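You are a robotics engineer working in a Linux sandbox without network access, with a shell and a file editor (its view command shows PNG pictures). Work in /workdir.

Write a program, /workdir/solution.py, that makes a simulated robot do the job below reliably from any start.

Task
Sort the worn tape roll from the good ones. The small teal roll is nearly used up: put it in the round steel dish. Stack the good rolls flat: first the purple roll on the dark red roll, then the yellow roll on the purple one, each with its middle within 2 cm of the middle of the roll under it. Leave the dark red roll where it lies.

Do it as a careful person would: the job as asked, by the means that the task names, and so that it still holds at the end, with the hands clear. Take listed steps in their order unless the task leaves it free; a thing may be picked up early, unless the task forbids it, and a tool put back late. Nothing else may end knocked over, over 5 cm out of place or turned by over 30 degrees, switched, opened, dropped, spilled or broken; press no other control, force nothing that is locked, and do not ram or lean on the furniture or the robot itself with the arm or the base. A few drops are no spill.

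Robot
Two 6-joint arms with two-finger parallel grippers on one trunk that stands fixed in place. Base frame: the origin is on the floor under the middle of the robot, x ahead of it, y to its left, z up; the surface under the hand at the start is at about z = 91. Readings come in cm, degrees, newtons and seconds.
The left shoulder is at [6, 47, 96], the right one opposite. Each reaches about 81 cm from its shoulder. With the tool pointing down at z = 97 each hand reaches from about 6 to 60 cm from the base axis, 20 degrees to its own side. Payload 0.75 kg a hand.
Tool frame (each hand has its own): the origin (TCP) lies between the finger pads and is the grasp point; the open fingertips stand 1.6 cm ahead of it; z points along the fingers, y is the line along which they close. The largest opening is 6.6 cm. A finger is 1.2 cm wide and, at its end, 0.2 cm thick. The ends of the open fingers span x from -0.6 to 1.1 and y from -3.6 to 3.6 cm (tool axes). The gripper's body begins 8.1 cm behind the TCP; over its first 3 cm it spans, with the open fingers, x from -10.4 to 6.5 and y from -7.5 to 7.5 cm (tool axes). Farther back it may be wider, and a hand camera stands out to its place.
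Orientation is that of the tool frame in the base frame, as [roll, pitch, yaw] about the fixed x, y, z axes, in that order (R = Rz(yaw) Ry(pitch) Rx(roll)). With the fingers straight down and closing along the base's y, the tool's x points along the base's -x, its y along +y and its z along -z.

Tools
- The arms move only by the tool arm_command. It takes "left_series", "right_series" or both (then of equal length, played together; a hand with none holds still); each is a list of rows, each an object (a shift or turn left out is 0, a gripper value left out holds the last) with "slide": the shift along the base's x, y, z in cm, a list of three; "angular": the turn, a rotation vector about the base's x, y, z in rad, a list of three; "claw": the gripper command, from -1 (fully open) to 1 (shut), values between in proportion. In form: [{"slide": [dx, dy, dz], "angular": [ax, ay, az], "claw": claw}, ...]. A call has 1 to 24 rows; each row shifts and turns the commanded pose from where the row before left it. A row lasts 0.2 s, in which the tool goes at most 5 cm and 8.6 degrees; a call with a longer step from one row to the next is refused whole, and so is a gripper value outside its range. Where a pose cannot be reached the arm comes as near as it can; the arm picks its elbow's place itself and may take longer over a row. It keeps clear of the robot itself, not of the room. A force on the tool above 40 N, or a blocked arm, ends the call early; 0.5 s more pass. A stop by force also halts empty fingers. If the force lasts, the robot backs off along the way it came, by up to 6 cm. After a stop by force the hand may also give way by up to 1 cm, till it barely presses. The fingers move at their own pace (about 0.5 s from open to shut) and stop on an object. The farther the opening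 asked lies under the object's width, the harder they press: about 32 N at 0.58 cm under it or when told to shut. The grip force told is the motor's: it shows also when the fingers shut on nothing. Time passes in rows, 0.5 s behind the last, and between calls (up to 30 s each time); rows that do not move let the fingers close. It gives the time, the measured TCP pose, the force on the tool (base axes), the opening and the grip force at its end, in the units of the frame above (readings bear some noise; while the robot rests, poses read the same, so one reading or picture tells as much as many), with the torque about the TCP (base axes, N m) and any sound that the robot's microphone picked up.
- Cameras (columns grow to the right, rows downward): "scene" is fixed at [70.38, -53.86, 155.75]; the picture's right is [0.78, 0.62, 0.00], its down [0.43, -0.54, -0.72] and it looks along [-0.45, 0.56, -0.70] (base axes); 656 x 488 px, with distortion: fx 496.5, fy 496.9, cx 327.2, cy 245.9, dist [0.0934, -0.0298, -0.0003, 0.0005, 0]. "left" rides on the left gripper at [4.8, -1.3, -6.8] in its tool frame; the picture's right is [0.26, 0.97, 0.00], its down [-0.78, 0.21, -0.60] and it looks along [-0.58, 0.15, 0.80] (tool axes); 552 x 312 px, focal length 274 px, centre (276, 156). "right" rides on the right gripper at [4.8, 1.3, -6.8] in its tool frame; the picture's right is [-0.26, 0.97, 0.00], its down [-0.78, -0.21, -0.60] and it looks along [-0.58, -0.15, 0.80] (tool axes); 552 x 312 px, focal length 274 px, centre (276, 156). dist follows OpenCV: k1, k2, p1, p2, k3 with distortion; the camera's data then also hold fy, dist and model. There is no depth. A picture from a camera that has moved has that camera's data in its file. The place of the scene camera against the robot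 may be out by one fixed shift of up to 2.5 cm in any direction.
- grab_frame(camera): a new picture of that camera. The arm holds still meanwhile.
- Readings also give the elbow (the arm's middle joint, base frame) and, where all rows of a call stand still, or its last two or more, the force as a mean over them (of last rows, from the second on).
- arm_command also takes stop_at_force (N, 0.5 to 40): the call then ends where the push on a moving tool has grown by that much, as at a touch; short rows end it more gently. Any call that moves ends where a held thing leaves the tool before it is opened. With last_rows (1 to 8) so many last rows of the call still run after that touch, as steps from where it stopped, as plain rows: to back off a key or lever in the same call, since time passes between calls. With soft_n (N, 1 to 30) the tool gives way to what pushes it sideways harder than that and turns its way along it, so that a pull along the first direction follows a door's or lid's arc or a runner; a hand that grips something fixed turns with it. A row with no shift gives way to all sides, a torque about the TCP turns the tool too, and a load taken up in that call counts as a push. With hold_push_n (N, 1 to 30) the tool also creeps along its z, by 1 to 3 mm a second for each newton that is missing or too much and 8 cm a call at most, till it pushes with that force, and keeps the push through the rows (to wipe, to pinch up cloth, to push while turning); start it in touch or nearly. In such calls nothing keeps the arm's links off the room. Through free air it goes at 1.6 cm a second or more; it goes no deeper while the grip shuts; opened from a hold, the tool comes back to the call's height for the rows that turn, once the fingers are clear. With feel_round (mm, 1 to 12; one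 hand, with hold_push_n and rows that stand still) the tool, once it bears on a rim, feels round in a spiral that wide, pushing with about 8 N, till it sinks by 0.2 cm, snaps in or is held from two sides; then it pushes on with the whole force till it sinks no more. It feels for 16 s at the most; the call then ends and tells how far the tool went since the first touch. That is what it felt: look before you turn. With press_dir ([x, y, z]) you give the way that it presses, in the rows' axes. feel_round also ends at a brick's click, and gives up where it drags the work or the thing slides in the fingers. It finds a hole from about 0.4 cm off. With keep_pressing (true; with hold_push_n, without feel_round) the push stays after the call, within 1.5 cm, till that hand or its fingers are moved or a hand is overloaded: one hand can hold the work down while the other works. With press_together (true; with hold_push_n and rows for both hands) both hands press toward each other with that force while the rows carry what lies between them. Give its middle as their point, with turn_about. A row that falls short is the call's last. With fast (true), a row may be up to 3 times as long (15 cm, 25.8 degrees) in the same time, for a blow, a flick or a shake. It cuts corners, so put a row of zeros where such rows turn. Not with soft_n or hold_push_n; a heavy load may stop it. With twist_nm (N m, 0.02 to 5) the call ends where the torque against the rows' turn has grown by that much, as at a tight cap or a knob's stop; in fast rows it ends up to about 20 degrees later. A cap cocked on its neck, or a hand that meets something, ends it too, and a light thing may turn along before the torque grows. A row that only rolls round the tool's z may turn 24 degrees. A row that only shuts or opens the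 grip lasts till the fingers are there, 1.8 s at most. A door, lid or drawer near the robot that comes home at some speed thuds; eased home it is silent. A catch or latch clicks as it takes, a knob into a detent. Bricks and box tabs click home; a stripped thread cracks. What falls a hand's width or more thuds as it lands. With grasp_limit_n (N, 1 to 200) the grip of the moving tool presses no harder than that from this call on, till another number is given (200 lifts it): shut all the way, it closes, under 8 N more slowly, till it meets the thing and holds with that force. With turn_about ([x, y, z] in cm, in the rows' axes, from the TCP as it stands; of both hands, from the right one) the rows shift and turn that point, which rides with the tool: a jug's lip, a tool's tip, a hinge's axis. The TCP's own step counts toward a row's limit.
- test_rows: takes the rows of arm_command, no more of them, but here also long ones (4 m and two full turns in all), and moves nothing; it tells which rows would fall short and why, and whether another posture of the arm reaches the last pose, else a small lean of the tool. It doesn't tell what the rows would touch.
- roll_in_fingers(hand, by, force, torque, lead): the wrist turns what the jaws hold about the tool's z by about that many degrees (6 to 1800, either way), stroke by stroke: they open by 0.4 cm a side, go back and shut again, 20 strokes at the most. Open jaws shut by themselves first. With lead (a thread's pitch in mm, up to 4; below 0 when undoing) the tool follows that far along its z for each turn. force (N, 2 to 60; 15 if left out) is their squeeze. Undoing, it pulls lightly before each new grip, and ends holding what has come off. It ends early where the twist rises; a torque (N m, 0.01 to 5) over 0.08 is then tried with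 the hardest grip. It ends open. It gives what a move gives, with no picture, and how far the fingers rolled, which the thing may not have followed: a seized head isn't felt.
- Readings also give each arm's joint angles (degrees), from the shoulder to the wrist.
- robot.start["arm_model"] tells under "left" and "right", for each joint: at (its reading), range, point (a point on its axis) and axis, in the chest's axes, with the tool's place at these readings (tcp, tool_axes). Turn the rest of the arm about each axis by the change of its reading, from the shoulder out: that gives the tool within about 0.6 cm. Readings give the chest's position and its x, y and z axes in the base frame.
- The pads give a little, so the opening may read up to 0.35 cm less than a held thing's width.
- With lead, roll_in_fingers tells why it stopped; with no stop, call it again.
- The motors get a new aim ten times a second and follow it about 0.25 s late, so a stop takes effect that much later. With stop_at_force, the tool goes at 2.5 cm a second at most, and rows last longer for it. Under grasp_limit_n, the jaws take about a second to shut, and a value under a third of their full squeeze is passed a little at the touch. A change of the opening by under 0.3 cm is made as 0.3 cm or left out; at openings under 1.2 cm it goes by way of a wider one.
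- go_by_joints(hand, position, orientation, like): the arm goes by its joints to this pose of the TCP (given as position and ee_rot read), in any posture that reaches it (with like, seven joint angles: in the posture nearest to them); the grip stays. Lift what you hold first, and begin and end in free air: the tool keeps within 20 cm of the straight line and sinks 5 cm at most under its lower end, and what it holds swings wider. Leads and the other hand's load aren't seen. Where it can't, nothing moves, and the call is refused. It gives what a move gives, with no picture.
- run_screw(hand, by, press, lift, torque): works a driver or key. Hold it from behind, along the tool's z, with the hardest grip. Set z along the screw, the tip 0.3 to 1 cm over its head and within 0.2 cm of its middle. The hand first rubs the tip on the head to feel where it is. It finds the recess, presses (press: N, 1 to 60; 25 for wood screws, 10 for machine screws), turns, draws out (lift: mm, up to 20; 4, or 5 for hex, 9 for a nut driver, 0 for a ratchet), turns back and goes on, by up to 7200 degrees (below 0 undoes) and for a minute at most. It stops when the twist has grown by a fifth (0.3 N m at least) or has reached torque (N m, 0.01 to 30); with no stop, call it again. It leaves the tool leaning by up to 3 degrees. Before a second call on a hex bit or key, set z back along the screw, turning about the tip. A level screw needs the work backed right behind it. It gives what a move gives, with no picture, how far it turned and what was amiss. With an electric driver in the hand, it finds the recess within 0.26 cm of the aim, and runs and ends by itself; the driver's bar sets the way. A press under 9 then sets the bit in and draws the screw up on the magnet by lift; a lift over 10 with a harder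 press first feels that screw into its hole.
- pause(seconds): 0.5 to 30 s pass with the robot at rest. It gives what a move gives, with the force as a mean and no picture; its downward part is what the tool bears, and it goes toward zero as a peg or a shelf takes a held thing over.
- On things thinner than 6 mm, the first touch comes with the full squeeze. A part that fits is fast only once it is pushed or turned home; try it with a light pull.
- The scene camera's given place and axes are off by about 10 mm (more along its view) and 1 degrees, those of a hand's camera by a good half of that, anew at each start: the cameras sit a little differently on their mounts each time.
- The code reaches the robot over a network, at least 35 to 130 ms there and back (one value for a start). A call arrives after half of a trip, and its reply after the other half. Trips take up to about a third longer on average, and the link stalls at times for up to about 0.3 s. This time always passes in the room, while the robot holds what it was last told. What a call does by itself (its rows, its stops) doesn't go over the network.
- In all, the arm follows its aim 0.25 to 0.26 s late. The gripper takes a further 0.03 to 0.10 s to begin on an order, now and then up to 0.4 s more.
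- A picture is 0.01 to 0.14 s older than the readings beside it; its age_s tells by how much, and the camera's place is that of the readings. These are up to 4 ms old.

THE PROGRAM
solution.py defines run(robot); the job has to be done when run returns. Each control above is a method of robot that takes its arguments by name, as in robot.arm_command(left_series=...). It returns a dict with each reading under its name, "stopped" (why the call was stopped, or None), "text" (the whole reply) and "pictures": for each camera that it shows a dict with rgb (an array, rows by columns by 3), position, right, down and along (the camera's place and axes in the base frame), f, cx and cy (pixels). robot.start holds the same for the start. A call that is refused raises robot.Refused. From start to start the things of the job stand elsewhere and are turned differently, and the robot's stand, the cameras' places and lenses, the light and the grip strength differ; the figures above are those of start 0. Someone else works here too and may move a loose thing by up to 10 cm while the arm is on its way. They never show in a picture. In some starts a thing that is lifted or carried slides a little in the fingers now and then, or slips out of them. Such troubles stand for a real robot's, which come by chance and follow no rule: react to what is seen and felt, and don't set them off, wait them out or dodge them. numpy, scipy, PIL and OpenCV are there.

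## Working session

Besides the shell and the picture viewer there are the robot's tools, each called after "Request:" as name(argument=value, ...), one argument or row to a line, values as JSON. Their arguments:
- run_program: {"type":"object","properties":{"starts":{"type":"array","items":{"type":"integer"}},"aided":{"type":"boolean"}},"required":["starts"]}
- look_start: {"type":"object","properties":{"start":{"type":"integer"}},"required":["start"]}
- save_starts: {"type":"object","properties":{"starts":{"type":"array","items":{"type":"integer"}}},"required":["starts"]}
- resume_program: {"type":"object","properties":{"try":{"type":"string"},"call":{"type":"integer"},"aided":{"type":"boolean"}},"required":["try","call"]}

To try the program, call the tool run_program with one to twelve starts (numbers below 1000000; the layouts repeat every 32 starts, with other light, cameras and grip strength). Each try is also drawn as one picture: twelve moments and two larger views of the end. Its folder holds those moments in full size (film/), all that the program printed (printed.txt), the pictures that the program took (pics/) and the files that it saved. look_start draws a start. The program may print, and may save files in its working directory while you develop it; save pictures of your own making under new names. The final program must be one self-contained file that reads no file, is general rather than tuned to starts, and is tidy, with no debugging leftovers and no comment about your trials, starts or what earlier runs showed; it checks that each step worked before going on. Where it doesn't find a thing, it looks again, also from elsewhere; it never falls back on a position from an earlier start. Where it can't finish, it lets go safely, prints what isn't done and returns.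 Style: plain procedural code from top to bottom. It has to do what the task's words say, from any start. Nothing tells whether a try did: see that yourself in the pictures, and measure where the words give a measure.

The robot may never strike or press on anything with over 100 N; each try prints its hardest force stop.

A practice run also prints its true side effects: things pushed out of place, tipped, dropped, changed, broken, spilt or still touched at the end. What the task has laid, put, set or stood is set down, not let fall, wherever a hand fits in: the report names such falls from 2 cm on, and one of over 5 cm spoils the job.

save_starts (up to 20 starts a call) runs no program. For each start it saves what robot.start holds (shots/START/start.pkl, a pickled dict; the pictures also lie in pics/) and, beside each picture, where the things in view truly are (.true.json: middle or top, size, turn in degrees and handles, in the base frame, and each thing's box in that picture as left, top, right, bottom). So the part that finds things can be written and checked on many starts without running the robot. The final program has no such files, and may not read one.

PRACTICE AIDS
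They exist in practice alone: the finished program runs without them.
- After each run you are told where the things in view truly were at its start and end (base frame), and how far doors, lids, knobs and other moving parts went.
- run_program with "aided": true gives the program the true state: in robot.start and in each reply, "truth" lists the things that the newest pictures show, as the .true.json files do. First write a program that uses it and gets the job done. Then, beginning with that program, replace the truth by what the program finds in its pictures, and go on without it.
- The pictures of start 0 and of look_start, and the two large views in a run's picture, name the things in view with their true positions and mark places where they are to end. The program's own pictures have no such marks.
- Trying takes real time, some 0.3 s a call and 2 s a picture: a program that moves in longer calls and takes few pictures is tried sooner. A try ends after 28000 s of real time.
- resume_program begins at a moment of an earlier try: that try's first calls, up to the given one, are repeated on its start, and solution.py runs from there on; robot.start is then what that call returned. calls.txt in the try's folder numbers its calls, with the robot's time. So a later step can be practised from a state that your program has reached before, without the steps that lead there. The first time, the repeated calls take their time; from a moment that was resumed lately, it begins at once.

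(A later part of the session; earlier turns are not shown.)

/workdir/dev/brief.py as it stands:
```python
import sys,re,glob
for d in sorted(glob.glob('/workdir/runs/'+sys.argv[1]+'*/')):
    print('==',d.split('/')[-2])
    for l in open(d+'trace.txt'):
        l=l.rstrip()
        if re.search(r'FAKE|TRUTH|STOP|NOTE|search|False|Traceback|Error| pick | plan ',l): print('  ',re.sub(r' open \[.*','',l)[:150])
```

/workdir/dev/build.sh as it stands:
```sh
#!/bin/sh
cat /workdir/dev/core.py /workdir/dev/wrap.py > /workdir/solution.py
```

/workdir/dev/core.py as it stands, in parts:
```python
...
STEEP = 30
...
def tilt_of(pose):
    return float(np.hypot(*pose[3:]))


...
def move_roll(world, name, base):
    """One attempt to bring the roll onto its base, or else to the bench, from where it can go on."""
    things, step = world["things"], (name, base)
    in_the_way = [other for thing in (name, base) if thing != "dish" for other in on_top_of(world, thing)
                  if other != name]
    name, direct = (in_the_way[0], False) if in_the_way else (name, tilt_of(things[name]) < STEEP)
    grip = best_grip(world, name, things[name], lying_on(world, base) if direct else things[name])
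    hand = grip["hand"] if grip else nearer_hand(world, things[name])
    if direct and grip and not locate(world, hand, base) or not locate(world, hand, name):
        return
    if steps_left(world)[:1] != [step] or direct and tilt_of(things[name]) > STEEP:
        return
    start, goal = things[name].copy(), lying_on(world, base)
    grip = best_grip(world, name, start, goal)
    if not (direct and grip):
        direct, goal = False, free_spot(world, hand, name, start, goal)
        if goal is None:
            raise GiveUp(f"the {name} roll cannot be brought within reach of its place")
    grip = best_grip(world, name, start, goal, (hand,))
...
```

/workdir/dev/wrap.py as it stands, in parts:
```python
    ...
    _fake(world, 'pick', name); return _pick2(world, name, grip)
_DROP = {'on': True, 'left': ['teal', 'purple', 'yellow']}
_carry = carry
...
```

Request:
run_program(
  starts=[40,41,42,43,44],
  aided=true,
)

```text
start 40: the program ran to its end; ended at 413 s after 364 calls; force stops 0; side effects: none; picture: runs/017_start40/film.png
truly, at the start (base frame, cm): tape roll middle [37.6, -2.9, 92.2], turned 23.0 degrees; steel parts dish middle [38.4, 14.4, 93.1], turned -161.0 degrees; tape roll middle [37.5, -19.5, 92.2], turned -126.0 degrees; tape roll middle [50.0, -13.0, 92.2], turned -90.0 degrees; tape roll middle [51.0, -27.0, 92.2], turned -90.0 degrees; 19 mm wrench middle [41.7, -39.5, 91.4], turned -46.0 degrees; 13 mm wrench middle [37.7, -43.9, 91.4], turned -68.0 degrees; tool box lid middle [67.7, -43.5, 101.1], turned to -0.0 degrees (shut 0.0, open 105.0); drill bit case lid middle [69.5, -8.5, 103.2], turned to -0.0 degrees (shut 0.0, open 105.0); second drawer middle [51.1, -8.9, 75.7], slid to 0.0 (shut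 0.0, open 42.0); tool box middle [67.8, -43.5, 95.6], turned -68.0 degrees; drill bit case middle [69.5, -8.5, 96.9], turned -88.0 degrees; basket middle [69.5, -8.5, 96.2], turned -88.0 degrees; work lamp middle [44.3, -65.8, 96.4], turned -66.0 degrees
truly, at the end (base frame, cm): tape roll middle [39.2, 15.6, 93.6], turned 42.0 degrees; steel parts dish middle [38.4, 14.5, 93.1], turned -161.0 degrees; tape roll middle [50.0, -12.9, 94.6], turned -116.0 degrees; tape roll middle [50.3, -12.6, 92.2], turned -92.0 degrees; tape roll middle [50.0, -12.9, 97.0], turned -78.0 degrees; 13 mm wrench middle [37.7, -43.9, 91.4], turned -68.0 degrees; 19 mm wrench middle [41.7, -39.5, 91.4], turned -46.0 degrees; work lamp middle [44.3, -65.8, 96.4], turned -66.0 degrees; tool box lid middle [67.7, -43.5, 101.1], turned to -0.0 degrees (shut 0.0, open 105.0); tool box middle [67.8, -43.5, 95.6], turned -68.0 degrees
truly, parts that move: tool box lid turns from 0 (shut) to 105 (open) degrees: -0 at the start, -0 to -0 on the way, -0 at the end; drill bit case lid turns from 0 (shut) to 105 (open) degrees: -0 at the start, -0 to -0 on the way, -0 at the end; second drawer slides from 0 (shut) to 420 (open) mm: 0 at the start, 0 to 0 on the way, 0 at the end; first drawer slides from 0 (shut) to 420 (open) mm: 0 at the start, 0 to 0 on the way, 0 at the end
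The teal roll slipped out of the fingers.
The purple roll slipped out of the fingers.
The yellow roll slipped out of the fingers.
picks 9 searches 1 moved 4 stops 1 notes 0

start 41: the program ran to its end; ended at 449 s after 372 calls; force stops 0; side effects: none; picture: runs/017_start41/film.png
truly, at the start (base frame, cm): tape roll middle [29.6, 3.6, 92.2], turned -18.0 degrees; steel parts dish middle [35.9, 27.7, 93.1], turned 71.0 degrees; tape roll middle [31.2, -11.7, 92.2], turned -43.0 degrees; tape roll middle [44.4, -2.2, 92.2], turned 98.0 degrees; tape roll middle [46.0, -17.0, 92.2], turned -90.0 degrees; 19 mm wrench middle [36.7, -29.6, 91.4], turned -46.0 degrees; 13 mm wrench middle [32.7, -33.9, 91.4], turned -68.0 degrees; drill bit case lid middle [64.5, 1.5, 103.2], turned to -0.0 degrees (shut 0.0, open 105.0); second drawer middle [46.1, 1.1, 75.7], slid to 0.0 (shut 0.0, open 42.0); drill bit case middle [64.5, 1.5, 96.9], turned -88.0 degrees; basket middle [64.5, 1.5, 96.2], turned -88.0 degrees; tool box lid middle [62.7, -33.6, 101.1], turned to -0.0 degrees (shut 0.0, open 105.0)
truly, at the end (base frame, cm): tape roll middle [36.3, 28.5, 93.6], turned 3.0 degrees; steel parts dish middle [36.0, 28.0, 93.1], turned 71.0 degrees; tape roll middle [44.4, -2.2, 94.6], turned -67.0 degrees; tape roll middle [44.4, -2.0, 92.2], turned 98.0 degrees; tape roll middle [44.5, -2.2, 97.0], turned -84.0 degrees; 13 mm wrench middle [32.7, -33.9, 91.4], turned -68.0 degrees; 19 mm wrench middle [36.7, -29.6, 91.4], turned -46.0 degrees; lamp button middle [40.3, -58.5, 99.9], slid to -0.0 (shut 0.0, open 0.2); work lamp middle [39.3, -55.8, 96.4], turned -66.0 degrees; tool box lid middle [62.7, -33.6, 101.1], turned to -0.0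 degrees (shut 0.0, open 105.0); sanding block middle [65.5, -32.0, 103.5], turned -66.0 degrees; tool box middle [62.8, -33.5, 95.6], turned -68.0 degrees; 22 mm wrench middle [43.6, -70.3, 92.9], turned -16.0 degrees; 19 mm wrench middle [42.5, -70.8, 92.4], turned 10.0 degrees; circuit tester middle [31.9, -76.4, 92.0], turned -57.0 degrees; 19 mm wrench middle [41.9, -75.4, 94.9], turned 4.0 degrees
truly, parts that move: drill bit case lid turns from 0 (shut) to 105 (open) degrees: -0 at the start, -0 to -0 on the way, -0 at the end; second drawer slides from 0 (shut) to 420 (open) mm: 0 at the start, 0 to 0 on the way, 0 at the end; tool box lid turns from 0 (shut) to 105 (open) degrees: -0 at the start, -0 to -0 on the way, -0 at the end; lamp button slides from 0 (shut) to 2 (open) mm: -0 at the start, -0 to -0 on the way, -0 at the end; first drawer slides from 0 (shut) to 420 (open) mm: 0 at the start, 0 to 0 on the way, 0 at the end
The teal roll slipped out of the fingers.
The purple roll slipped out of the fingers.
The yellow roll slipped out of the fingers.
picks 10 searches 0 moved 5 stops 1 notes 0

start 42: the program ran to its end; ended at 417 s after 357 calls; force stops 0; side effects: none; picture: runs/017_start42/film.png
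truly, at the start (base frame, cm): tape roll middle [33.6, -2.1, 92.2], turned 4.0 degrees; steel parts dish middle [40.8, 15.3, 93.1], turned 158.0 degrees; tape roll middle [32.6, -16.3, 92.2], turned 39.0 degrees; tape roll middle [45.0, -8.0, 92.2], turned -90.0 degrees; tape roll middle [44.9, -25.0, 92.2], turned 176.0 degrees; 19 mm wrench middle [36.7, -34.6, 91.4], turned -46.0 degrees; 13 mm wrench middle [32.7, -38.9, 91.4], turned -68.0 degrees; tool box lid middle [62.7, -38.6, 101.1], turned to -0.0 degrees (shut 0.0, open 105.0); sanding block middle [65.5, -37.0, 103.5], turned -66.0 degrees; tool box middle [62.8, -38.5, 95.6], turned -68.0 degrees; work lamp middle [39.3, -60.8, 96.4], turned -66.0 degrees; lamp button middle [40.3, -63.5, 99.9], slid to -0.0 (shut 0.0, open 0.2); drill bit case lid middle [64.5, -3.5, 103.2], turned to -0.0 degrees (shut 0.0, open 105.0); second drawer middle [46.1, -3.9, 75.7], slid to 0.0 (shut 0.0, open 42.0); drill bit case middle [64.5, -3.5, 96.9], turned -88.0 degrees; basket middle [64.5, -3.5, 96.2], turned -88.0 degrees
truly, at the end (base frame, cm): tape roll middle [41.1, 16.1, 93.6], turned 14.0 degrees; steel parts dish middle [40.8, 15.3, 93.1], turned 158.0 degrees; tape roll middle [45.0, -7.7, 94.6], turned 67.0 degrees; tape roll middle [45.0, -7.5, 92.2], turned -90.0 degrees; tape roll middle [45.0, -7.9, 97.0], turned 163.0 degrees; 13 mm wrench middle [32.7, -38.9, 91.4], turned -68.0 degrees; 19 mm wrench middle [36.7, -34.6, 91.4], turned -46.0 degrees; lamp button middle [40.3, -63.5, 99.9], slid to -0.0 (shut 0.0, open 0.2); work lamp middle [39.3, -60.8, 96.4], turned -66.0 degrees; tool box lid middle [62.7, -38.6, 101.1], turned to -0.0 degrees (shut 0.0, open 105.0); sanding block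 middle [65.5, -37.0, 103.5], turned -66.0 degrees; tool box middle [62.8, -38.5, 95.6], turned -68.0 degrees; 22 mm wrench middle [43.6, -75.3, 92.9], turned -16.0 degrees; 19 mm wrench middle [42.5, -75.8, 92.4], turned 10.0 degrees
truly, parts that move: tool box lid turns from 0 (shut) to 105 (open) degrees: -0 at the start, -0 to -0 on the way, -0 at the end; lamp button slides from 0 (shut) to 2 (open) mm: -0 at the start, -0 to -0 on the way, -0 at the end; drill bit case lid turns from 0 (shut) to 105 (open) degrees: -0 at the start, -0 to -0 on the way, -0 at the end; second drawer slides from 0 (shut) to 420 (open) mm: 0 at the start, 0 to 0 on the way, 0 at the end; first drawer slides from 0 (shut) to 420 (open) mm: 0 at the start, 0 to 0 on the way, 0 at the end
The teal roll slipped out of the fingers.
The purple roll slipped out of the fingers.
The yellow roll slipped out of the fingers.
picks 9 searches 0 moved 3 stops 0 notes 0

start 43: the program ran to its end; ended at 373 s after 304 calls; force stops 0; side effects: none; picture: runs/017_start43/film.png
truly, at the start (base frame, cm): tape roll middle [37.1, 2.8, 92.2], turned 6.0 degrees; steel parts dish middle [36.1, 17.5, 93.1], turned -68.0 degrees; tape roll middle [29.6, -12.6, 92.2], turned 1.0 degrees; tape roll middle [45.0, -8.0, 92.2], turned -90.0 degrees; tape roll middle [42.8, -26.6, 92.2], turned -145.0 degrees; 19 mm wrench middle [36.7, -34.6, 91.4], turned -46.0 degrees; 13 mm wrench middle [32.7, -38.9, 91.4], turned -68.0 degrees; drill bit case lid middle [64.5, -3.5, 103.2], turned to -0.0 degrees (shut 0.0, open 105.0); tool box lid middle [62.7, -38.6, 101.1], turned to -0.0 degrees (shut 0.0, open 105.0); drill bit case middle [64.5, -3.5, 96.9], turned -88.0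 degrees; basket middle [64.5, -3.5, 96.2], turned -88.0 degrees; tool box middle [62.8, -38.5, 95.6], turned -68.0 degrees
truly, at the end (base frame, cm): tape roll middle [36.8, 17.5, 93.6], turned 10.0 degrees; steel parts dish middle [36.1, 17.5, 93.1], turned -68.0 degrees; tape roll middle [44.9, -8.1, 94.6], turned -9.0 degrees; tape roll middle [45.0, -8.0, 92.2], turned -90.0 degrees; tape roll middle [44.8, -8.3, 97.0], turned -158.0 degrees; 13 mm wrench middle [32.7, -38.9, 91.4], turned -68.0 degrees; 19 mm wrench middle [36.7, -34.6, 91.4], turned -46.0 degrees; work lamp middle [39.3, -60.8, 96.4], turned -66.0 degrees; tool box lid middle [62.7, -38.6, 101.1], turned to -0.0 degrees (shut 0.0, open 105.0); tool box middle [62.8, -38.5, 95.6], turned -68.0 degrees
truly, parts that move: drill bit case lid turns from 0 (shut) to 105 (open) degrees: -0 at the start, -0 to -0 on the way, -0 at the end; tool box lid turns from 0 (shut) to 105 (open) degrees: -0 at the start, -0 to -0 on the way, -0 at the end; first drawer slides from 0 (shut) to 420 (open) mm: 0 at the start, 0 to 0 on the way, 0 at the end; second drawer slides from 0 (shut) to 420 (open) mm: 0 at the start, 0 to 0 on the way, 0 at the end
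The teal roll slipped out of the fingers.
The purple roll slipped out of the fingers.
The yellow roll slipped out of the fingers.
picks 8 searches 0 moved 1 stops 0 notes 0

start 44: the program ran to its end; ended at 398 s after 355 calls; force stops 0; side effects: none; picture: runs/017_start44/film.png
truly, at the start (base frame, cm): tape roll middle [32.2, -1.0, 92.2], turned 43.0 degrees; steel parts dish middle [37.7, 17.8, 93.1], turned 65.0 degrees; tape roll middle [29.8, -16.8, 92.2], turned -80.0 degrees; tape roll middle [45.0, -8.0, 92.2], turned -90.0 degrees; tape roll middle [42.2, -28.2, 92.2], turned -172.0 degrees; 19 mm wrench middle [36.7, -34.6, 91.4], turned -46.0 degrees; 13 mm wrench middle [32.7, -38.9, 91.4], turned -68.0 degrees; drill bit case lid middle [64.5, -3.5, 103.2], turned to -0.0 degrees (shut 0.0, open 105.0); second drawer middle [46.1, -3.9, 75.7], slid to 0.0 (shut 0.0, open 42.0); drill bit case middle [64.5, -3.5, 96.9], turned -88.0 degrees; tool box lid middle [62.7, -38.6, 101.1], turned to -0.0 degrees (shut 0.0, open 105.0); basket middle [64.5, -3.5, 96.2], turned -88.0 degrees; sanding block middle [65.5, -37.0, 103.5], turned -66.0 degrees; tool box middle [62.8, -38.5, 95.6], turned -68.0 degrees
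truly, at the end (base frame, cm): tape roll middle [38.2, 18.7, 93.6], turned 3.0 degrees; steel parts dish middle [37.8, 18.0, 93.1], turned 66.0 degrees; tape roll middle [45.4, -7.6, 94.6], turned -74.0 degrees; tape roll middle [45.2, -7.5, 92.2], turned -91.0 degrees; tape roll middle [45.3, -7.6, 97.0], turned -158.0 degrees; 13 mm wrench middle [32.7, -38.9, 91.4], turned -68.0 degrees; 19 mm wrench middle [36.7, -34.6, 91.4], turned -46.0 degrees; work lamp middle [39.3, -60.8, 96.4], turned -66.0 degrees; tool box lid middle [62.7, -38.6, 101.1], turned to -0.0 degrees (shut 0.0, open 105.0); sanding block middle [65.5, -37.0, 103.5], turned -66.0 degrees; tool box middle [62.8, -38.5, 95.6], turned -68.0 degrees
truly, parts that move: drill bit case lid turns from 0 (shut) to 105 (open) degrees: -0 at the start, -0 to -0 on the way, -0 at the end; second drawer slides from 0 (shut) to 420 (open) mm: 0 at the start, 0 to 0 on the way, 0 at the end; tool box lid turns from 0 (shut) to 105 (open) degrees: -0 at the start, -0 to -0 on the way, -0 at the end; first drawer slides from 0 (shut) to 420 (open) mm: 0 at the start, 0 to 0 on the way, 0 at the end
The teal roll slipped out of the fingers.
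The purple roll slipped out of the fingers.
The yellow roll slipped out of the fingers.
picks 9 searches 0 moved 1 stops 0 notes 0
```

```bash
cd /workdir && python3 dev/brief.py 017 | grep -v "plan.* True\|pick.*True" ; for s in 40 41 42 43 44; do echo $s; grep -oE "^[0-9]+s #[0-9]+|(teal|purple|yellow) [0-9]+/[0-9]+ x[0-9,]* \([0-9.,-]+;[0-9,-]+\) d\([0-9.,-]+\) T[0-9]+" runs/017_start$s/trace.txt | grep " T[3-9][0-9]" | awk '{print $1,$NF}' | uniq -c | tr '\n' ';'; echo; done
```

```text
== 017_start40
   6s #1 search teal
   30s #23 FAKE drop teal 9.2
   46s #35 plan teal dish False {cost=44.11 hand=right skew=20 lean=15} [40.0 0.0 93.4 0.0 0.0]
   58s #46 TRUTH teal moved [38.5, 5.3, 94.6] -> [38.4, 5.4, 95.2] tilt 48
   74s #63 TRUTH teal moved [40.2, -0.2, 93.5] -> [39.9, -0.3, 92.2] tilt 0
   158s #138 FAKE drop purple 6.8
   237s #207 FAKE drop yellow 4.6
   238s #208 TRUTH purple moved [49.9, -13.1, 94.6] -> [49.9, -11.7, 94.6] tilt 0
   240s #209 TRUTH purple moved [49.9, -11.7, 94.6] -> [49.9, -10.9, 94.6] tilt 0
   257s #224 lowered False [0.1 0.1 0.4 8.7 -2.5]
   262s #226 STOP stopped in row 5 (right hand): the held thing left the tool; the commanded pose is now the measured one
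   272s #233 plan yellow red False {cost=21.00 hand=right skew=20 lean=15} [46.0 -24.0 93.4 0.0 0.0]
== 017_start41
   30s #22 FAKE drop teal 9.4
   37s #26 TRUTH teal moved [32.7, 18.8, 94.7] -> [31.9, 19.0, 94.3] tilt 51
   50s #34 plan teal dish False {cost=65.35 hand=right skew=20 lean=35} [34.0 14.0 93.4 0.0 0.0]
   61s #44 TRUTH teal moved [31.9, 19.0, 94.3] -> [32.4, 19.3, 94.5] tilt 55
   80s #62 lowered False [-1.0 -1.7 1.1 30.4 -5.0]
   82s #63 TRUTH teal moved [32.5, 13.0, 93.8] -> [32.4, 12.7, 92.2] tilt 0
   91s #69 plan teal dish False {cost=35.00 hand=right skew=20 lean=29} [34.0 12.0 93.4 0.0 0.0]
   208s #172 STOP stopped in row 5 (right hand): the held thing left the tool; the commanded pose is now the measured one
   287s #238 FAKE drop yellow 4.9
   289s #239 TRUTH purple moved [44.5, -2.3, 94.6] -> [44.6, -0.3, 94.6] tilt 0
   301s #249 plan yellow red False {cost=40.35 hand=right skew=20 lean=20} [32.0 8.0 93.4 0.0 0.0]
   335s #278 lowered False [-0.4 -0.4 0.7 9.6 -3.3]
   337s #279 TRUTH yellow moved [30.9, 8.2, 92.9] -> [30.8, 7.9, 92.2] tilt 0
== 017_start42
   29s #21 FAKE drop teal 8.8
   48s #33 plan teal dish False {cost=49.50 hand=right skew=20 lean=15} [38.0 2.0 93.4 0.0 0.0]
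   72s #57 lowered False [0.0 0.1 0.4 10.2 -2.0]
   160s #132 FAKE drop purple 5.7
   246s #208 FAKE drop yellow 6.4
   247s #209 TRUTH purple moved [45.0, -8.2, 94.6] -> [45.0, -7.3, 94.6] tilt 0
   248s #210 TRUTH purple moved [45.0, -7.3, 94.6] -> [45.3, -5.9, 94.6] tilt 0
   259s #219 plan yellow red False {cost=45.69 hand=right skew=70 lean=15} [36.0 -16.0 93.4 0.0 0.0]
   297s #255 lowered False [0.3 0.4 0.7 15.0 -7.1]
   298s #256 TRUTH yellow moved [36.3, -16.1, 93.2] -> [36.1, -15.7, 92.2] tilt 0
== 017_start43
   31s #23 FAKE drop teal 8.2
   48s #35 plan teal dish False {cost=51.36 hand=right skew=20 lean=15} [36.0 2.0 93.4 0.0 0.0]
   73s #58 lowered False [-0.1 -0.2 1.1 18.1 -7.1]
   75s #59 TRUTH teal moved [35.9, 2.2, 93.3] -> [36.0, 1.7, 92.2] tilt 0
   162s #134 FAKE drop purple 5.1
   247s #202 FAKE drop yellow 6.8
   262s #213 plan yellow purple False {cost=33.44 hand=right skew=45 lean=15} [34.0 -12.0 93.4 0.0 0.0]
   300s #247 lowered False [-0.0 0.4 0.4 0.7 -3.6]
== 017_start44
   29s #22 FAKE drop teal 7.3
   46s #34 plan teal dish False {cost=51.73 hand=right skew=20 lean=20} [40.0 4.0 93.4 0.0 0.0]
   74s #61 lowered False [-0.5 0.0 0.0 0.5 -0.8]
   159s #138 FAKE drop purple 6.6
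   234s #205 FAKE drop yellow 4.8
   235s #206 TRUTH purple moved [45.2, -8.2, 94.6] -> [45.5, -6.3, 94.6] tilt 0
   246s #216 plan yellow purple False {cost=26.14 hand=right skew=20 lean=15} [34.0 -12.0 93.4 0.0 0.0]
   278s #249 lowered False [0.0 0.9 0.2 -2.2 -0.8]
   306s #276 aim False [0.0 0.2 0.0 0.0 0.0]
40
      4 teal T53;
41
      5 teal T51;      5 yellow T47;
42
      4 teal T51;      1 teal T35;      6 yellow T48;
43
      4 teal T57;      5 yellow T39;
44
      5 teal T47;      5 yellow T48;
```

```bash
cd /workdir && python3 - <<'E'
p='/workdir/dev/core.py'
s=open(p).read()
def rep(old,new):
    global s
    assert s.count(old)==1,(s.count(old),old)
    s=s.replace(old,new)
rep('''    name, direct = (in_the_way[0], False) if in_the_way else (name, tilt_of(things[name]) < STEEP)
''','''    name = in_the_way[0] if in_the_way else name
    steep = tilt_of(things[name]) > STEEP
    direct = not (in_the_way or steep)
''')
rep('''or direct and tilt_of(things[name]) > STEEP:''','''or steep != (tilt_of(things[name]) > STEEP):''')
open(p,'w').write(s)
E
sed -i "s/_DROP = {'on': True/_DROP = {'on': False/" dev/wrap.py; sh dev/build.sh; python3 -m py_compile solution.py
```

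```text
(no output)
```

Request:
run_program(
  starts=[132,133,141,151,156,112,113,114,115,116,119,124],
  aided=true,
)

```text
start 132: the program ran to its end; ended at 173 s after 139 calls; force stops 0; side effects: none; picture: runs/018_start132/film.png
truly, at the start (base frame, cm): tape roll middle [52.7, 6.4, 92.2], turned -133.0 degrees; steel parts dish middle [50.0, 22.9, 93.1], turned -81.0 degrees; tape roll middle [42.5, -11.6, 92.2], turned 58.0 degrees; tape roll middle [55.0, -8.0, 92.2], turned -90.0 degrees; tape roll middle [54.3, -23.0, 92.2], turned -89.0 degrees; 19 mm wrench middle [46.7, -34.6, 91.4], turned -46.0 degrees; 13 mm wrench middle [42.7, -38.9, 91.4], turned -68.0 degrees; second drawer middle [56.1, -3.9, 75.7], slid to 0.0 (shut 0.0, open 42.0)
truly, at the end (base frame, cm): tape roll middle [50.2, 23.1, 93.6], turned -121.0 degrees; steel parts dish middle [50.0, 22.9, 93.1], turned -81.0 degrees; tape roll middle [55.2, -8.0, 94.6], turned 53.0 degrees; tape roll middle [55.0, -8.0, 92.2], turned -90.0 degrees; tape roll middle [55.3, -7.9, 97.0], turned -75.0 degrees; 13 mm wrench middle [42.7, -38.9, 91.4], turned -68.0 degrees; 19 mm wrench middle [46.7, -34.6, 91.4], turned -46.0 degrees; lamp button middle [50.3, -63.5, 99.9], slid to -0.0 (shut 0.0, open 0.2); work lamp middle [49.3, -60.8, 96.4], turned -66.0 degrees; tool box lid middle [72.7, -38.6, 101.1], turned to -0.0 degrees (shut 0.0, open 105.0); tool box middle [72.8, -38.5, 95.6], turned -68.0 degrees
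truly, parts that move: second drawer slides from 0 (shut) to 420 (open) mm: 0 at the start, 0 to 0 on the way, 0 at the end; lamp button slides from 0 (shut) to 2 (open) mm: -0 at the start, -0 to -0 on the way, -0 at the end; tool box lid turns from 0 (shut) to 105 (open) degrees: -0 at the start, -0 to -0 on the way, -0 at the end; first drawer slides from 0 (shut) to 420 (open) mm: 0 at the start, 0 to 0 on the way, 0 at the end; drill bit case lid turns from 0 (shut) to 105 (open) degrees: -0 at the start, -0 to -0 on the way, -0 at the end
picks 3 searches 0 moved 0 stops 0 notes 0

start 133: the program ran to its end; ended at 220 s after 193 calls; force stops 0; side effects: none; picture: runs/018_start133/film.png
truly, at the start (base frame, cm): tape roll middle [35.7, 12.2, 92.2], turned -111.0 degrees; steel parts dish middle [45.9, 27.8, 93.1], turned 169.0 degrees; tape roll middle [38.9, -13.6, 92.2], turned -5.0 degrees; tape roll middle [46.6, 9.6, 92.2], turned 6.0 degrees; tape roll middle [51.0, -17.0, 92.2], turned -90.0 degrees; 19 mm wrench middle [41.7, -29.6, 91.4], turned -46.0 degrees; 13 mm wrench middle [37.7, -33.9, 91.4], turned -68.0 degrees; second drawer middle [51.1, 1.1, 75.7], slid to 0.0 (shut 0.0, open 42.0); drill bit case lid middle [69.5, 1.5, 103.2], turned to -0.0 degrees (shut 0.0, open 105.0)
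truly, at the end (base frame, cm): tape roll middle [46.3, 28.2, 93.6], turned -88.0 degrees; steel parts dish middle [45.9, 27.8, 93.1], turned 169.0 degrees; tape roll middle [46.6, 9.9, 94.6], turned 10.0 degrees; tape roll middle [46.6, 9.6, 92.2], turned 6.0 degrees; tape roll middle [46.7, 10.0, 97.0], turned -55.0 degrees; 13 mm wrench middle [37.7, -33.9, 91.4], turned -68.0 degrees; 19 mm wrench middle [41.7, -29.6, 91.4], turned -46.0 degrees; work lamp middle [44.3, -55.8, 96.4], turned -66.0 degrees; tool box lid middle [67.7, -33.6, 101.1], turned to -0.0 degrees (shut 0.0, open 105.0); first drawer middle [51.1, 48.4, 75.7], slid to 0.0 (shut 0.0, open 42.0)
truly, parts that move: second drawer slides from 0 (shut) to 420 (open) mm: 0 at the start, 0 to 0 on the way, 0 at the end; drill bit case lid turns from 0 (shut) to 105 (open) degrees: -0 at the start, -0 to -0 on the way, -0 at the end; tool box lid turns from 0 (shut) to 105 (open) degrees: -0 at the start, -0 to -0 on the way, -0 at the end; first drawer slides from 0 (shut) to 420 (open) mm: 0 at the start, 0 to 0 on the way, 0 at the end
picks 4 searches 0 moved 0 stops 0 notes 0

start 141: the program ran to its end; ended at 238 s after 202 calls; force stops 0; side effects: none; picture: runs/018_start141/film.png
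truly, at the start (base frame, cm): tape roll middle [39.8, 10.0, 92.2], turned -99.0 degrees; steel parts dish middle [47.0, 25.7, 93.1], turned -73.0 degrees; tape roll middle [44.1, -4.2, 92.2], turned 77.0 degrees; tape roll middle [55.0, 2.0, 92.2], turned -90.0 degrees; tape roll middle [52.1, -16.8, 92.2], turned -81.0 degrees; 19 mm wrench middle [46.7, -24.6, 91.4], turned -46.0 degrees; 13 mm wrench middle [42.7, -28.9, 91.4], turned -68.0 degrees; second drawer middle [56.1, 6.1, 75.7], slid to 0.0 (shut 0.0, open 42.0); drill bit case lid middle [74.5, 6.5, 103.2], turned to -0.0 degrees (shut 0.0, open 105.0)
truly, at the end (base frame, cm): tape roll middle [47.2, 26.0, 93.6], turned -80.0 degrees; steel parts dish middle [47.0, 25.7, 93.1], turned -73.0 degrees; tape roll middle [54.9, 2.0, 94.6], turned 90.0 degrees; tape roll middle [55.0, 2.0, 92.2], turned -90.0 degrees; tape roll middle [54.8, 2.0, 97.0], turned -47.0 degrees; 13 mm wrench middle [42.7, -28.9, 91.4], turned -68.0 degrees; 19 mm wrench middle [46.7, -24.6, 91.4], turned -46.0 degrees; work lamp middle [49.3, -50.8, 96.4], turned -66.0 degrees; tool box lid middle [72.7, -28.6, 101.1], turned to -0.0 degrees (shut 0.0, open 105.0); tester lead middle [34.4, -65.2, 80.6]
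truly, parts that move: second drawer slides from 0 (shut) to 420 (open) mm: 0 at the start, 0 to 0 on the way, 0 at the end; drill bit case lid turns from 0 (shut) to 105 (open) degrees: -0 at the start, -0 to -0 on the way, -0 at the end; tool box lid turns from 0 (shut) to 105 (open) degrees: -0 at the start, -0 to -0 on the way, -0 at the end; first drawer slides from 0 (shut) to 420 (open) mm: 0 at the start, 0 to 0 on the way, 0 at the end
picks 4 searches 0 moved 0 stops 0 notes 0

start 151: the program ran to its end; ended at 175 s after 147 calls; force stops 0; side effects: none; picture: runs/018_start151/film.png
truly, at the start (base frame, cm): tape roll middle [35.0, 8.7, 92.2], turned -27.0 degrees; steel parts dish middle [49.0, 17.0, 93.1], turned -90.0 degrees; tape roll middle [41.5, -11.9, 92.2], turned -177.0 degrees; tape roll middle [48.1, 1.4, 92.2], turned -144.0 degrees; tape roll middle [48.6, -26.3, 92.2], turned -167.0 degrees; 19 mm wrench middle [41.7, -29.6, 91.4], turned -46.0 degrees; 13 mm wrench middle [37.7, -33.9, 91.4], turned -68.0 degrees; tool box lid middle [67.7, -33.6, 101.1], turned to -0.0 degrees (shut 0.0, open 105.0); second drawer middle [51.1, 1.1, 75.7], slid to 0.0 (shut 0.0, open 42.0); sanding block middle [70.5, -32.0, 103.5], turned -66.0 degrees; tool box middle [67.8, -33.5, 95.6], turned -68.0 degrees; work lamp middle [44.3, -55.8, 96.4], turned -66.0 degrees; drill bit case lid middle [69.5, 1.5, 103.2], turned to -0.0 degrees (shut 0.0, open 105.0)
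truly, at the end (base frame, cm): tape roll middle [49.3, 18.1, 93.6], turned -9.0 degrees; steel parts dish middle [49.0, 17.0, 93.1], turned -90.0 degrees; tape roll middle [48.0, 1.2, 94.6], turned -169.0 degrees; tape roll middle [48.1, 1.4, 92.2], turned -144.0 degrees; tape roll middle [48.0, 1.1, 97.0], turned -140.0 degrees; 13 mm wrench middle [37.7, -33.9, 91.4], turned -68.0 degrees; 19 mm wrench middle [41.7, -29.6, 91.4], turned -46.0 degrees; work lamp middle [44.3, -55.8, 96.4], turned -66.0 degrees; tool box lid middle [67.7, -33.6, 101.1], turned to -0.0 degrees (shut 0.0, open 105.0); sanding block middle [70.5, -32.0, 103.5], turned -66.0 degrees; tool box middle [67.8, -33.5, 95.6], turned -68.0 degrees
truly, parts that move: tool box lid turns from 0 (shut) to 105 (open) degrees: -0 at the start, -0 to -0 on the way, -0 at the end; second drawer slides from 0 (shut) to 420 (open) mm: 0 at the start, 0 to 0 on the way, 0 at the end; drill bit case lid turns from 0 (shut) to 105 (open) degrees: -0 at the start, -0 to -0 on the way, -0 at the end; first drawer slides from 0 (shut) to 420 (open) mm: 0 at the start, 0 to 0 on the way, 0 at the end
picks 3 searches 0 moved 0 stops 0 notes 0

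start 156: the program ran to its end; ended at 173 s after 141 calls; force stops 0; side effects: none; picture: runs/018_start156/film.png
truly, at the start (base frame, cm): tape roll middle [41.2, 4.8, 92.2], turned 73.0 degrees; steel parts dish middle [54.0, 12.0, 93.1], turned -90.0 degrees; tape roll middle [42.0, -13.3, 92.2], turned -84.0 degrees; tape roll middle [55.0, -8.0, 92.2], turned -90.0 degrees; tape roll middle [54.5, -20.9, 92.2], turned 8.0 degrees; 19 mm wrench middle [46.7, -34.6, 91.4], turned -46.0 degrees; 13 mm wrench middle [42.7, -38.9, 91.4], turned -68.0 degrees; second drawer middle [56.1, -3.9, 75.7], slid to 0.0 (shut 0.0, open 42.0)
truly, at the end (base frame, cm): tape roll middle [54.6, 12.7, 93.6], turned 87.0 degrees; steel parts dish middle [54.0, 12.0, 93.1], turned -90.0 degrees; tape roll middle [55.0, -8.1, 94.6], turned -87.0 degrees; tape roll middle [55.0, -8.0, 92.2], turned -90.0 degrees; tape roll middle [54.7, -8.0, 97.0], turned 21.0 degrees; 13 mm wrench middle [42.7, -38.9, 91.4], turned -68.0 degrees; 19 mm wrench middle [46.7, -34.6, 91.4], turned -46.0 degrees; lamp button middle [50.3, -63.5, 99.9], slid to -0.0 (shut 0.0, open 0.2); work lamp middle [49.3, -60.8, 96.4], turned -66.0 degrees; tool box lid middle [72.7, -38.6, 101.1], turned to -0.0 degrees (shut 0.0, open 105.0); sanding block middle [75.5, -37.0, 103.5], turned -66.0 degrees; tool box middle [72.8, -38.5, 95.6], turned -68.0 degrees
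truly, parts that move: second drawer slides from 0 (shut) to 420 (open) mm: 0 at the start, 0 to 0 on the way, 0 at the end; lamp button slides from 0 (shut) to 2 (open) mm: -0 at the start, -0 to -0 on the way, -0 at the end; tool box lid turns from 0 (shut) to 105 (open) degrees: -0 at the start, -0 to -0 on the way, -0 at the end; first drawer slides from 0 (shut) to 420 (open) mm: 0 at the start, 0 to 0 on the way, 0 at the end; drill bit case lid turns from 0 (shut) to 105 (open) degrees: -0 at the start, -0 to -0 on the way, -0 at the end
picks 3 searches 0 moved 0 stops 0 notes 0

start 112: the program ran to its end; ended at 220 s after 186 calls; force stops 0; side effects: none; picture: runs/018_start112/film.png
truly, at the start (base frame, cm): tape roll middle [31.1, 7.1, 92.2], turned -5.0 degrees; steel parts dish middle [36.2, 25.5, 93.1], turned 59.0 degrees; tape roll middle [33.3, -13.1, 92.2], turned -127.0 degrees; tape roll middle [41.2, 3.3, 92.2], turned -86.0 degrees; tape roll middle [46.0, -17.0, 92.2], turned -90.0 degrees; 19 mm wrench middle [36.7, -29.5, 91.4], turned -46.0 degrees; 13 mm wrench middle [32.7, -33.9, 91.4], turned -68.0 degrees; drill bit case lid middle [64.5, 1.5, 103.2], turned to -0.0 degrees (shut 0.0, open 105.0); second drawer middle [46.1, 1.1, 75.7], slid to 0.0 (shut 0.0, open 42.0); drill bit case middle [64.5, 1.5, 96.9], turned -88.0 degrees; basket middle [64.5, 1.5, 96.2], turned -88.0 degrees; tool box lid middle [62.7, -33.5, 101.1], turned to -0.0 degrees (shut 0.0, open 105.0)
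truly, at the end (base frame, cm): tape roll middle [36.8, 26.0, 93.6], turned 15.0 degrees; steel parts dish middle [36.2, 25.5, 93.1], turned 59.0 degrees; tape roll middle [41.2, 3.3, 94.6], turned -108.0 degrees; tape roll middle [41.2, 3.3, 92.2], turned -86.0 degrees; tape roll middle [41.1, 3.3, 97.0], turned -63.0 degrees; 13 mm wrench middle [32.7, -33.9, 91.4], turned -68.0 degrees; 19 mm wrench middle [36.7, -29.5, 91.4], turned -46.0 degrees; work lamp middle [39.3, -55.8, 96.4], turned -66.0 degrees; tool box lid middle [62.7, -33.5, 101.1], turned to -0.0 degrees (shut 0.0, open 105.0); 22 mm wrench middle [43.6, -70.2, 92.9], turned -16.0 degrees
truly, parts that move: drill bit case lid turns from 0 (shut) to 105 (open) degrees: -0 at the start, -0 to -0 on the way, -0 at the end; second drawer slides from 0 (shut) to 420 (open) mm: 0 at the start, 0 to 0 on the way, 0 at the end; tool box lid turns from 0 (shut) to 105 (open) degrees: -0 at the start, -0 to -0 on the way, -0 at the end; first drawer slides from 0 (shut) to 420 (open) mm: 0 at the start, 0 to 0 on the way, 0 at the end
The purple roll slipped out of the fingers.
The yellow roll slipped out of the fingers.
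picks 5 searches 0 moved 0 stops 2 notes 0

start 113: the program ran to its end; ended at 167 s after 146 calls; force stops 0; side effects: none; picture: runs/018_start113/film.png
truly, at the start (base frame, cm): tape roll middle [35.1, 6.4, 92.2], turned 76.0 degrees; steel parts dish middle [39.2, 24.1, 93.1], turned 43.0 degrees; tape roll middle [32.5, -18.3, 92.2], turned 27.0 degrees; tape roll middle [45.0, -8.0, 92.2], turned -90.0 degrees; tape roll middle [44.8, -24.9, 92.2], turned -89.0 degrees; 19 mm wrench middle [36.7, -34.6, 91.4], turned -46.0 degrees; 13 mm wrench middle [32.7, -38.9, 91.4], turned -68.0 degrees; drill bit case lid middle [64.5, -3.5, 103.2], turned to -0.0 degrees (shut 0.0, open 105.0); tool box lid middle [62.7, -38.6, 101.1], turned to -0.0 degrees (shut 0.0, open 105.0); second drawer middle [46.1, -3.9, 75.7], slid to 0.0 (shut 0.0, open 42.0); drill bit case middle [64.5, -3.5, 96.9], turned -88.0 degrees; basket middle [64.5, -3.5, 96.2], turned -88.0 degrees; tool box middle [62.8, -38.5, 95.6], turned -68.0 degrees
truly, at the end (base frame, cm): tape roll middle [39.5, 25.3, 93.6], turned 96.0 degrees; steel parts dish middle [39.2, 24.1, 93.1], turned 43.0 degrees; tape roll middle [44.9, -8.2, 94.6], turned 27.0 degrees; tape roll middle [45.0, -8.0, 92.2], turned -90.0 degrees; tape roll middle [44.9, -8.2, 97.0], turned -73.0 degrees; 13 mm wrench middle [32.7, -38.9, 91.4], turned -68.0 degrees; 19 mm wrench middle [36.7, -34.6, 91.4], turned -46.0 degrees; work lamp middle [39.3, -60.8, 96.4], turned -66.0 degrees; tool box lid middle [62.7, -38.6, 101.1], turned to -0.0 degrees (shut 0.0, open 105.0); tool box middle [62.8, -38.5, 95.6], turned -68.0 degrees
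truly, parts that move: drill bit case lid turns from 0 (shut) to 105 (open) degrees: -0 at the start, -0 to -0 on the way, -0 at the end; tool box lid turns from 0 (shut) to 105 (open) degrees: -0 at the start, -0 to -0 on the way, -0 at the end; second drawer slides from 0 (shut) to 420 (open) mm: 0 at the start, 0 to 0 on the way, 0 at the end; first drawer slides from 0 (shut) to 420 (open) mm: 0 at the start, 0 to 0 on the way, 0 at the end
picks 3 searches 0 moved 0 stops 0 notes 0

start 114: the program ran to its end; ended at 170 s after 142 calls; force stops 0; side effects: none; picture: runs/018_start114/film.png
truly, at the start (base frame, cm): tape roll middle [30.7, -0.7, 92.2], turned -15.0 degrees; steel parts dish middle [33.8, 14.8, 93.1], turned -100.0 degrees; tape roll middle [30.9, -13.7, 92.2], turned -8.0 degrees; tape roll middle [43.2, -4.1, 92.2], turned -178.0 degrees; tape roll middle [43.5, -28.6, 92.2], turned 22.0 degrees; 19 mm wrench middle [36.7, -34.5, 91.4], turned -46.0 degrees; 13 mm wrench middle [32.7, -38.9, 91.4], turned -68.0 degrees; drill bit case lid middle [64.5, -3.5, 103.2], turned to -0.0 degrees (shut 0.0, open 105.0); second drawer middle [46.1, -3.9, 75.7], slid to 0.0 (shut 0.0, open 42.0); tool box lid middle [62.7, -38.5, 101.1], turned to -0.0 degrees (shut 0.0, open 105.0); drill bit case middle [64.5, -3.5, 96.9], turned -88.0 degrees; basket middle [64.5, -3.5, 96.2], turned -88.0 degrees; sanding block middle [65.5, -37.0, 103.5], turned -66.0 degrees; tool box middle [62.8, -38.5, 95.6], turned -68.0 degrees
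truly, at the end (base frame, cm): tape roll middle [34.8, 14.5, 93.6], turned -6.0 degrees; steel parts dish middle [33.8, 14.8, 93.1], turned -100.0 degrees; tape roll middle [43.2, -4.1, 94.6], turned -10.0 degrees; tape roll middle [43.2, -4.1, 92.2], turned -178.0 degrees; tape roll middle [43.2, -4.1, 97.0], turned 50.0 degrees; 13 mm wrench middle [32.7, -38.9, 91.4], turned -68.0 degrees; 19 mm wrench middle [36.7, -34.5, 91.4], turned -46.0 degrees; lamp button middle [40.3, -63.5, 99.9], slid to -0.0 (shut 0.0, open 0.2); work lamp middle [39.3, -60.8, 96.4], turned -66.0 degrees; tool box lid middle [62.7, -38.5, 101.1], turned to -0.0 degrees (shut 0.0, open 105.0); sanding block middle [65.5, -37.0, 103.5], turned -66.0 degrees; tool box middle [62.8, -38.5, 95.6], turned -68.0 degrees; 22 mm wrench middle [43.6, -75.2, 92.9], turned -16.0 degrees; 19 mm wrench middle [42.5, -75.8, 92.4], turned 10.0 degrees
truly, parts that move: drill bit case lid turns from 0 (shut) to 105 (open) degrees: -0 at the start, -0 to -0 on the way, -0 at the end; second drawer slides from 0 (shut) to 420 (open) mm: 0 at the start, 0 to 0 on the way, 0 at the end; tool box lid turns from 0 (shut) to 105 (open) degrees: -0 at the start, -0 to -0 on the way, -0 at the end; lamp button slides from 0 (shut) to 2 (open) mm: -0 at the start, -0 to -0 on the way, -0 at the end; first drawer slides from 0 (shut) to 420 (open) mm: 0 at the start, 0 to 0 on the way, 0 at the end
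picks 3 searches 0 moved 0 stops 0 notes 0

start 115: the program ran to its end; ended at 173 s after 139 calls; force stops 0; side effects: none; picture: runs/018_start115/film.png
truly, at the start (base frame, cm): tape roll middle [30.0, 4.2, 92.2], turned -170.0 degrees; steel parts dish middle [34.3, 22.9, 93.1], turned 150.0 degrees; tape roll middle [31.4, -10.3, 92.2], turned -153.0 degrees; tape roll middle [45.3, -3.5, 92.2], turned 175.0 degrees; tape roll middle [46.0, -22.0, 92.2], turned -90.0 degrees; 19 mm wrench middle [36.7, -34.5, 91.4], turned -46.0 degrees; 13 mm wrench middle [32.7, -38.9, 91.4], turned -68.0 degrees; drill bit case lid middle [64.5, -3.5, 103.2], turned to -0.0 degrees (shut 0.0, open 105.0); second drawer middle [46.1, -3.9, 75.7], slid to 0.0 (shut 0.0, open 42.0); drill bit case middle [64.5, -3.5, 96.9], turned -88.0 degrees; basket middle [64.5, -3.5, 96.2], turned -88.0 degrees
truly, at the end (base frame, cm): tape roll middle [34.7, 23.6, 93.6], turned -149.0 degrees; steel parts dish middle [34.3, 22.9, 93.1], turned 150.0 degrees; tape roll middle [45.4, -3.5, 94.6], turned -158.0 degrees; tape roll middle [45.3, -3.5, 92.2], turned 175.0 degrees; tape roll middle [45.5, -3.7, 97.0], turned -69.0 degrees; 13 mm wrench middle [32.7, -38.9, 91.4], turned -68.0 degrees; 19 mm wrench middle [36.7, -34.5, 91.4], turned -46.0 degrees; lamp button middle [40.3, -63.5, 99.9], slid to -0.0 (shut 0.0, open 0.2); work lamp middle [39.3, -60.8, 96.4], turned -66.0 degrees; tool box lid middle [62.7, -38.5, 101.1], turned to -0.0 degrees (shut 0.0, open 105.0); sanding block middle [65.5, -37.0, 103.5], turned -66.0 degrees; tool box middle [62.8, -38.5, 95.6], turned -68.0 degrees; first drawer middle [46.1, 43.4, 75.7], slid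 to 0.0 (shut 0.0, open 42.0); 22 mm wrench middle [43.6, -75.2, 92.9], turned -16.0 degrees; 19 mm wrench middle [42.5, -75.8, 92.4], turned 10.0 degrees
truly, parts that move: drill bit case lid turns from 0 (shut) to 105 (open) degrees: -0 at the start, -0 to -0 on the way, -0 at the end; second drawer slides from 0 (shut) to 420 (open) mm: 0 at the start, 0 to 0 on the way, 0 at the end; lamp button slides from 0 (shut) to 2 (open) mm: -0 at the start, -0 to -0 on the way, -0 at the end; tool box lid turns from 0 (shut) to 105 (open) degrees: -0 at the start, -0 to -0 on the way, -0 at the end; first drawer slides from 0 (shut) to 420 (open) mm: 0 at the start, 0 to 0 on the way, 0 at the end
picks 3 searches 0 moved 0 stops 0 notes 0

start 116: the program ran to its end; ended at 173 s after 153 calls; force stops 0; side effects: none; picture: runs/018_start116/film.png
truly, at the start (base frame, cm): tape roll middle [30.2, -1.6, 92.2], turned -104.0 degrees; steel parts dish middle [34.4, 15.0, 93.1], turned 35.0 degrees; tape roll middle [32.3, -15.1, 92.2], turned -146.0 degrees; tape roll middle [45.0, -8.0, 92.2], turned -90.0 degrees; tape roll middle [44.3, -25.9, 92.2], turned -3.0 degrees; 19 mm wrench middle [36.7, -34.5, 91.4], turned -46.0 degrees; 13 mm wrench middle [32.7, -38.9, 91.4], turned -68.0 degrees; tool box lid middle [62.7, -38.5, 101.1], turned to -0.0 degrees (shut 0.0, open 105.0); sanding block middle [65.5, -37.0, 103.5], turned -66.0 degrees; tool box middle [62.8, -38.5, 95.6], turned -68.0 degrees; drill bit case lid middle [64.5, -3.5, 103.2], turned to -0.0 degrees (shut 0.0, open 105.0); drill bit case middle [64.5, -3.5, 96.9], turned -88.0 degrees; basket middle [64.5, -3.5, 96.2], turned -88.0 degrees; second drawer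 middle [46.1, -3.9, 75.7], slid to 0.0 (shut 0.0, open 42.0); work lamp middle [39.3, -60.8, 96.4], turned -66.0 degrees
truly, at the end (base frame, cm): tape roll middle [34.8, 15.2, 93.6], turned -95.0 degrees; steel parts dish middle [34.4, 15.0, 93.1], turned 35.0 degrees; tape roll middle [45.0, -7.7, 94.6], turned -146.0 degrees; tape roll middle [45.0, -8.0, 92.2], turned -90.0 degrees; tape roll middle [44.8, -7.6, 97.0], turned 19.0 degrees; 13 mm wrench middle [32.7, -38.9, 91.4], turned -68.0 degrees; 19 mm wrench middle [36.7, -34.5, 91.4], turned -46.0 degrees; work lamp middle [39.3, -60.8, 96.4], turned -66.0 degrees; tool box lid middle [62.7, -38.5, 101.1], turned to -0.0 degrees (shut 0.0, open 105.0); tool box middle [62.8, -38.5, 95.6], turned -68.0 degrees; 22 mm wrench middle [43.6, -75.2, 92.9], turned -16.0 degrees
truly, parts that move: tool box lid turns from 0 (shut) to 105 (open) degrees: -0 at the start, -0 to -0 on the way, -0 at the end; drill bit case lid turns from 0 (shut) to 105 (open) degrees: -0 at the start, -0 to -0 on the way, -0 at the end; second drawer slides from 0 (shut) to 420 (open) mm: 0 at the start, 0 to 0 on the way, 0 at the end; first drawer slides from 0 (shut) to 420 (open) mm: 0 at the start, 0 to 0 on the way, 0 at the end
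picks 3 searches 1 moved 1 stops 0 notes 0

start 119: the program ran to its end; ended at 201 s after 167 calls; force stops 0; side effects: none; picture: runs/018_start119/film.png
truly, at the start (base frame, cm): tape roll middle [35.0, 8.7, 92.2], turned -27.0 degrees; steel parts dish middle [49.0, 17.0, 93.1], turned -90.0 degrees; tape roll middle [41.5, -11.9, 92.2], turned -177.0 degrees; tape roll middle [48.1, 1.4, 92.2], turned -144.0 degrees; tape roll middle [48.6, -26.3, 92.2], turned -167.0 degrees; 19 mm wrench middle [41.7, -29.6, 91.4], turned -46.0 degrees; 13 mm wrench middle [37.7, -33.9, 91.4], turned -68.0 degrees; second drawer middle [51.1, 1.1, 75.7], slid to 0.0 (shut 0.0, open 42.0); tool box lid middle [67.7, -33.6, 101.1], turned to -0.0 degrees (shut 0.0, open 105.0); drill bit case lid middle [69.5, 1.5, 103.2], turned to -0.0 degrees (shut 0.0, open 105.0); sanding block middle [70.5, -32.0, 103.5], turned -66.0 degrees; tool box middle [67.8, -33.5, 95.6], turned -68.0 degrees; drill bit case middle [69.5, 1.5, 96.9], turned -88.0 degrees; basket middle [69.5, 1.5, 96.2], turned -88.0 degrees
truly, at the end (base frame, cm): tape roll middle [49.2, 17.7, 93.6], turned -8.0 degrees; steel parts dish middle [49.0, 17.0, 93.1], turned -90.0 degrees; tape roll middle [48.3, 1.3, 94.6], turned -175.0 degrees; tape roll middle [48.2, 1.6, 92.2], turned -144.0 degrees; tape roll middle [48.2, 1.4, 97.0], turned -139.0 degrees; 13 mm wrench middle [37.7, -33.9, 91.4], turned -68.0 degrees; 19 mm wrench middle [41.7, -29.6, 91.4], turned -46.0 degrees; lamp button middle [45.3, -58.5, 99.9], slid to -0.0 (shut 0.0, open 0.2); work lamp middle [44.3, -55.8, 96.4], turned -66.0 degrees; tool box lid middle [67.7, -33.6, 101.1], turned to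 -0.0 degrees (shut 0.0, open 105.0); sanding block middle [70.5, -32.0, 103.5], turned -66.0 degrees; tool box middle [67.8, -33.5, 95.6], turned -68.0 degrees; 22 mm wrench middle [48.6, -70.3, 92.9], turned -16.0 degrees; 19 mm wrench middle [47.5, -70.8, 92.4], turned 10.0 degrees; circuit tester middle [36.9, -76.4, 92.0], turned -57.0 degrees; first drawer middle [51.1, 48.4, 75.7], slid to 0.0 (shut 0.0, open 42.0)
truly, parts that move: second drawer slides from 0 (shut) to 420 (open) mm: 0 at the start, 0 to 0 on the way, 0 at the end; tool box lid turns from 0 (shut) to 105 (open) degrees: -0 at the start, -0 to -0 on the way, -0 at the end; drill bit case lid turns from 0 (shut) to 105 (open) degrees: -0 at the start, -0 to -0 on the way, -0 at the end; lamp button slides from 0 (shut) to 2 (open) mm: -0 at the start, -0 to -0 on the way, -0 at the end; first drawer slides from 0 (shut) to 420 (open) mm: 0 at the start, 0 to 0 on the way, 0 at the end
The purple roll slipped out of the fingers.
picks 4 searches 0 moved 0 stops 1 notes 0

start 124: the program ran to its end; ended at 168 s after 140 calls; force stops 1, the hardest at 40 N; side effects: none; picture: runs/018_start124/film.png
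truly, at the start (base frame, cm): tape roll middle [41.2, 4.8, 92.2], turned 73.0 degrees; steel parts dish middle [54.0, 12.0, 93.1], turned -90.0 degrees; tape roll middle [42.0, -13.3, 92.2], turned -84.0 degrees; tape roll middle [55.0, -8.0, 92.2], turned -90.0 degrees; tape roll middle [54.5, -20.9, 92.2], turned 9.0 degrees; 19 mm wrench middle [46.7, -34.5, 91.4], turned -46.0 degrees; 13 mm wrench middle [42.7, -38.9, 91.4], turned -68.0 degrees; second drawer middle [56.1, -3.9, 75.7], slid to 0.0 (shut 0.0, open 42.0)
truly, at the end (base frame, cm): tape roll middle [54.2, 13.1, 93.6], turned 90.0 degrees; steel parts dish middle [54.0, 12.0, 93.1], turned -90.0 degrees; tape roll middle [54.9, -8.0, 94.6], turned -88.0 degrees; tape roll middle [55.0, -8.0, 92.2], turned -90.0 degrees; tape roll middle [54.7, -8.1, 97.0], turned 25.0 degrees; 13 mm wrench middle [42.7, -38.9, 91.4], turned -68.0 degrees; 19 mm wrench middle [46.7, -34.5, 91.4], turned -46.0 degrees; work lamp middle [49.3, -60.8, 96.4], turned -66.0 degrees; tool box lid middle [72.7, -38.5, 101.1], turned to -0.0 degrees (shut 0.0, open 105.0); sanding block middle [75.5, -37.0, 103.5], turned -66.0 degrees; tool box middle [72.8, -38.5, 95.6], turned -68.0 degrees
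truly, parts that move: second drawer slides from 0 (shut) to 420 (open) mm: 0 at the start, 0 to 0 on the way, 0 at the end; tool box lid turns from 0 (shut) to 105 (open) degrees: -0 at the start, -0 to -0 on the way, -0 at the end; first drawer slides from 0 (shut) to 420 (open) mm: 0 at the start, 0 to 0 on the way, 0 at the end; drill bit case lid turns from 0 (shut) to 105 (open) degrees: -0 at the start, -0 to -0 on the way, -0 at the end
picks 3 searches 0 moved 0 stops 1 notes 0
```

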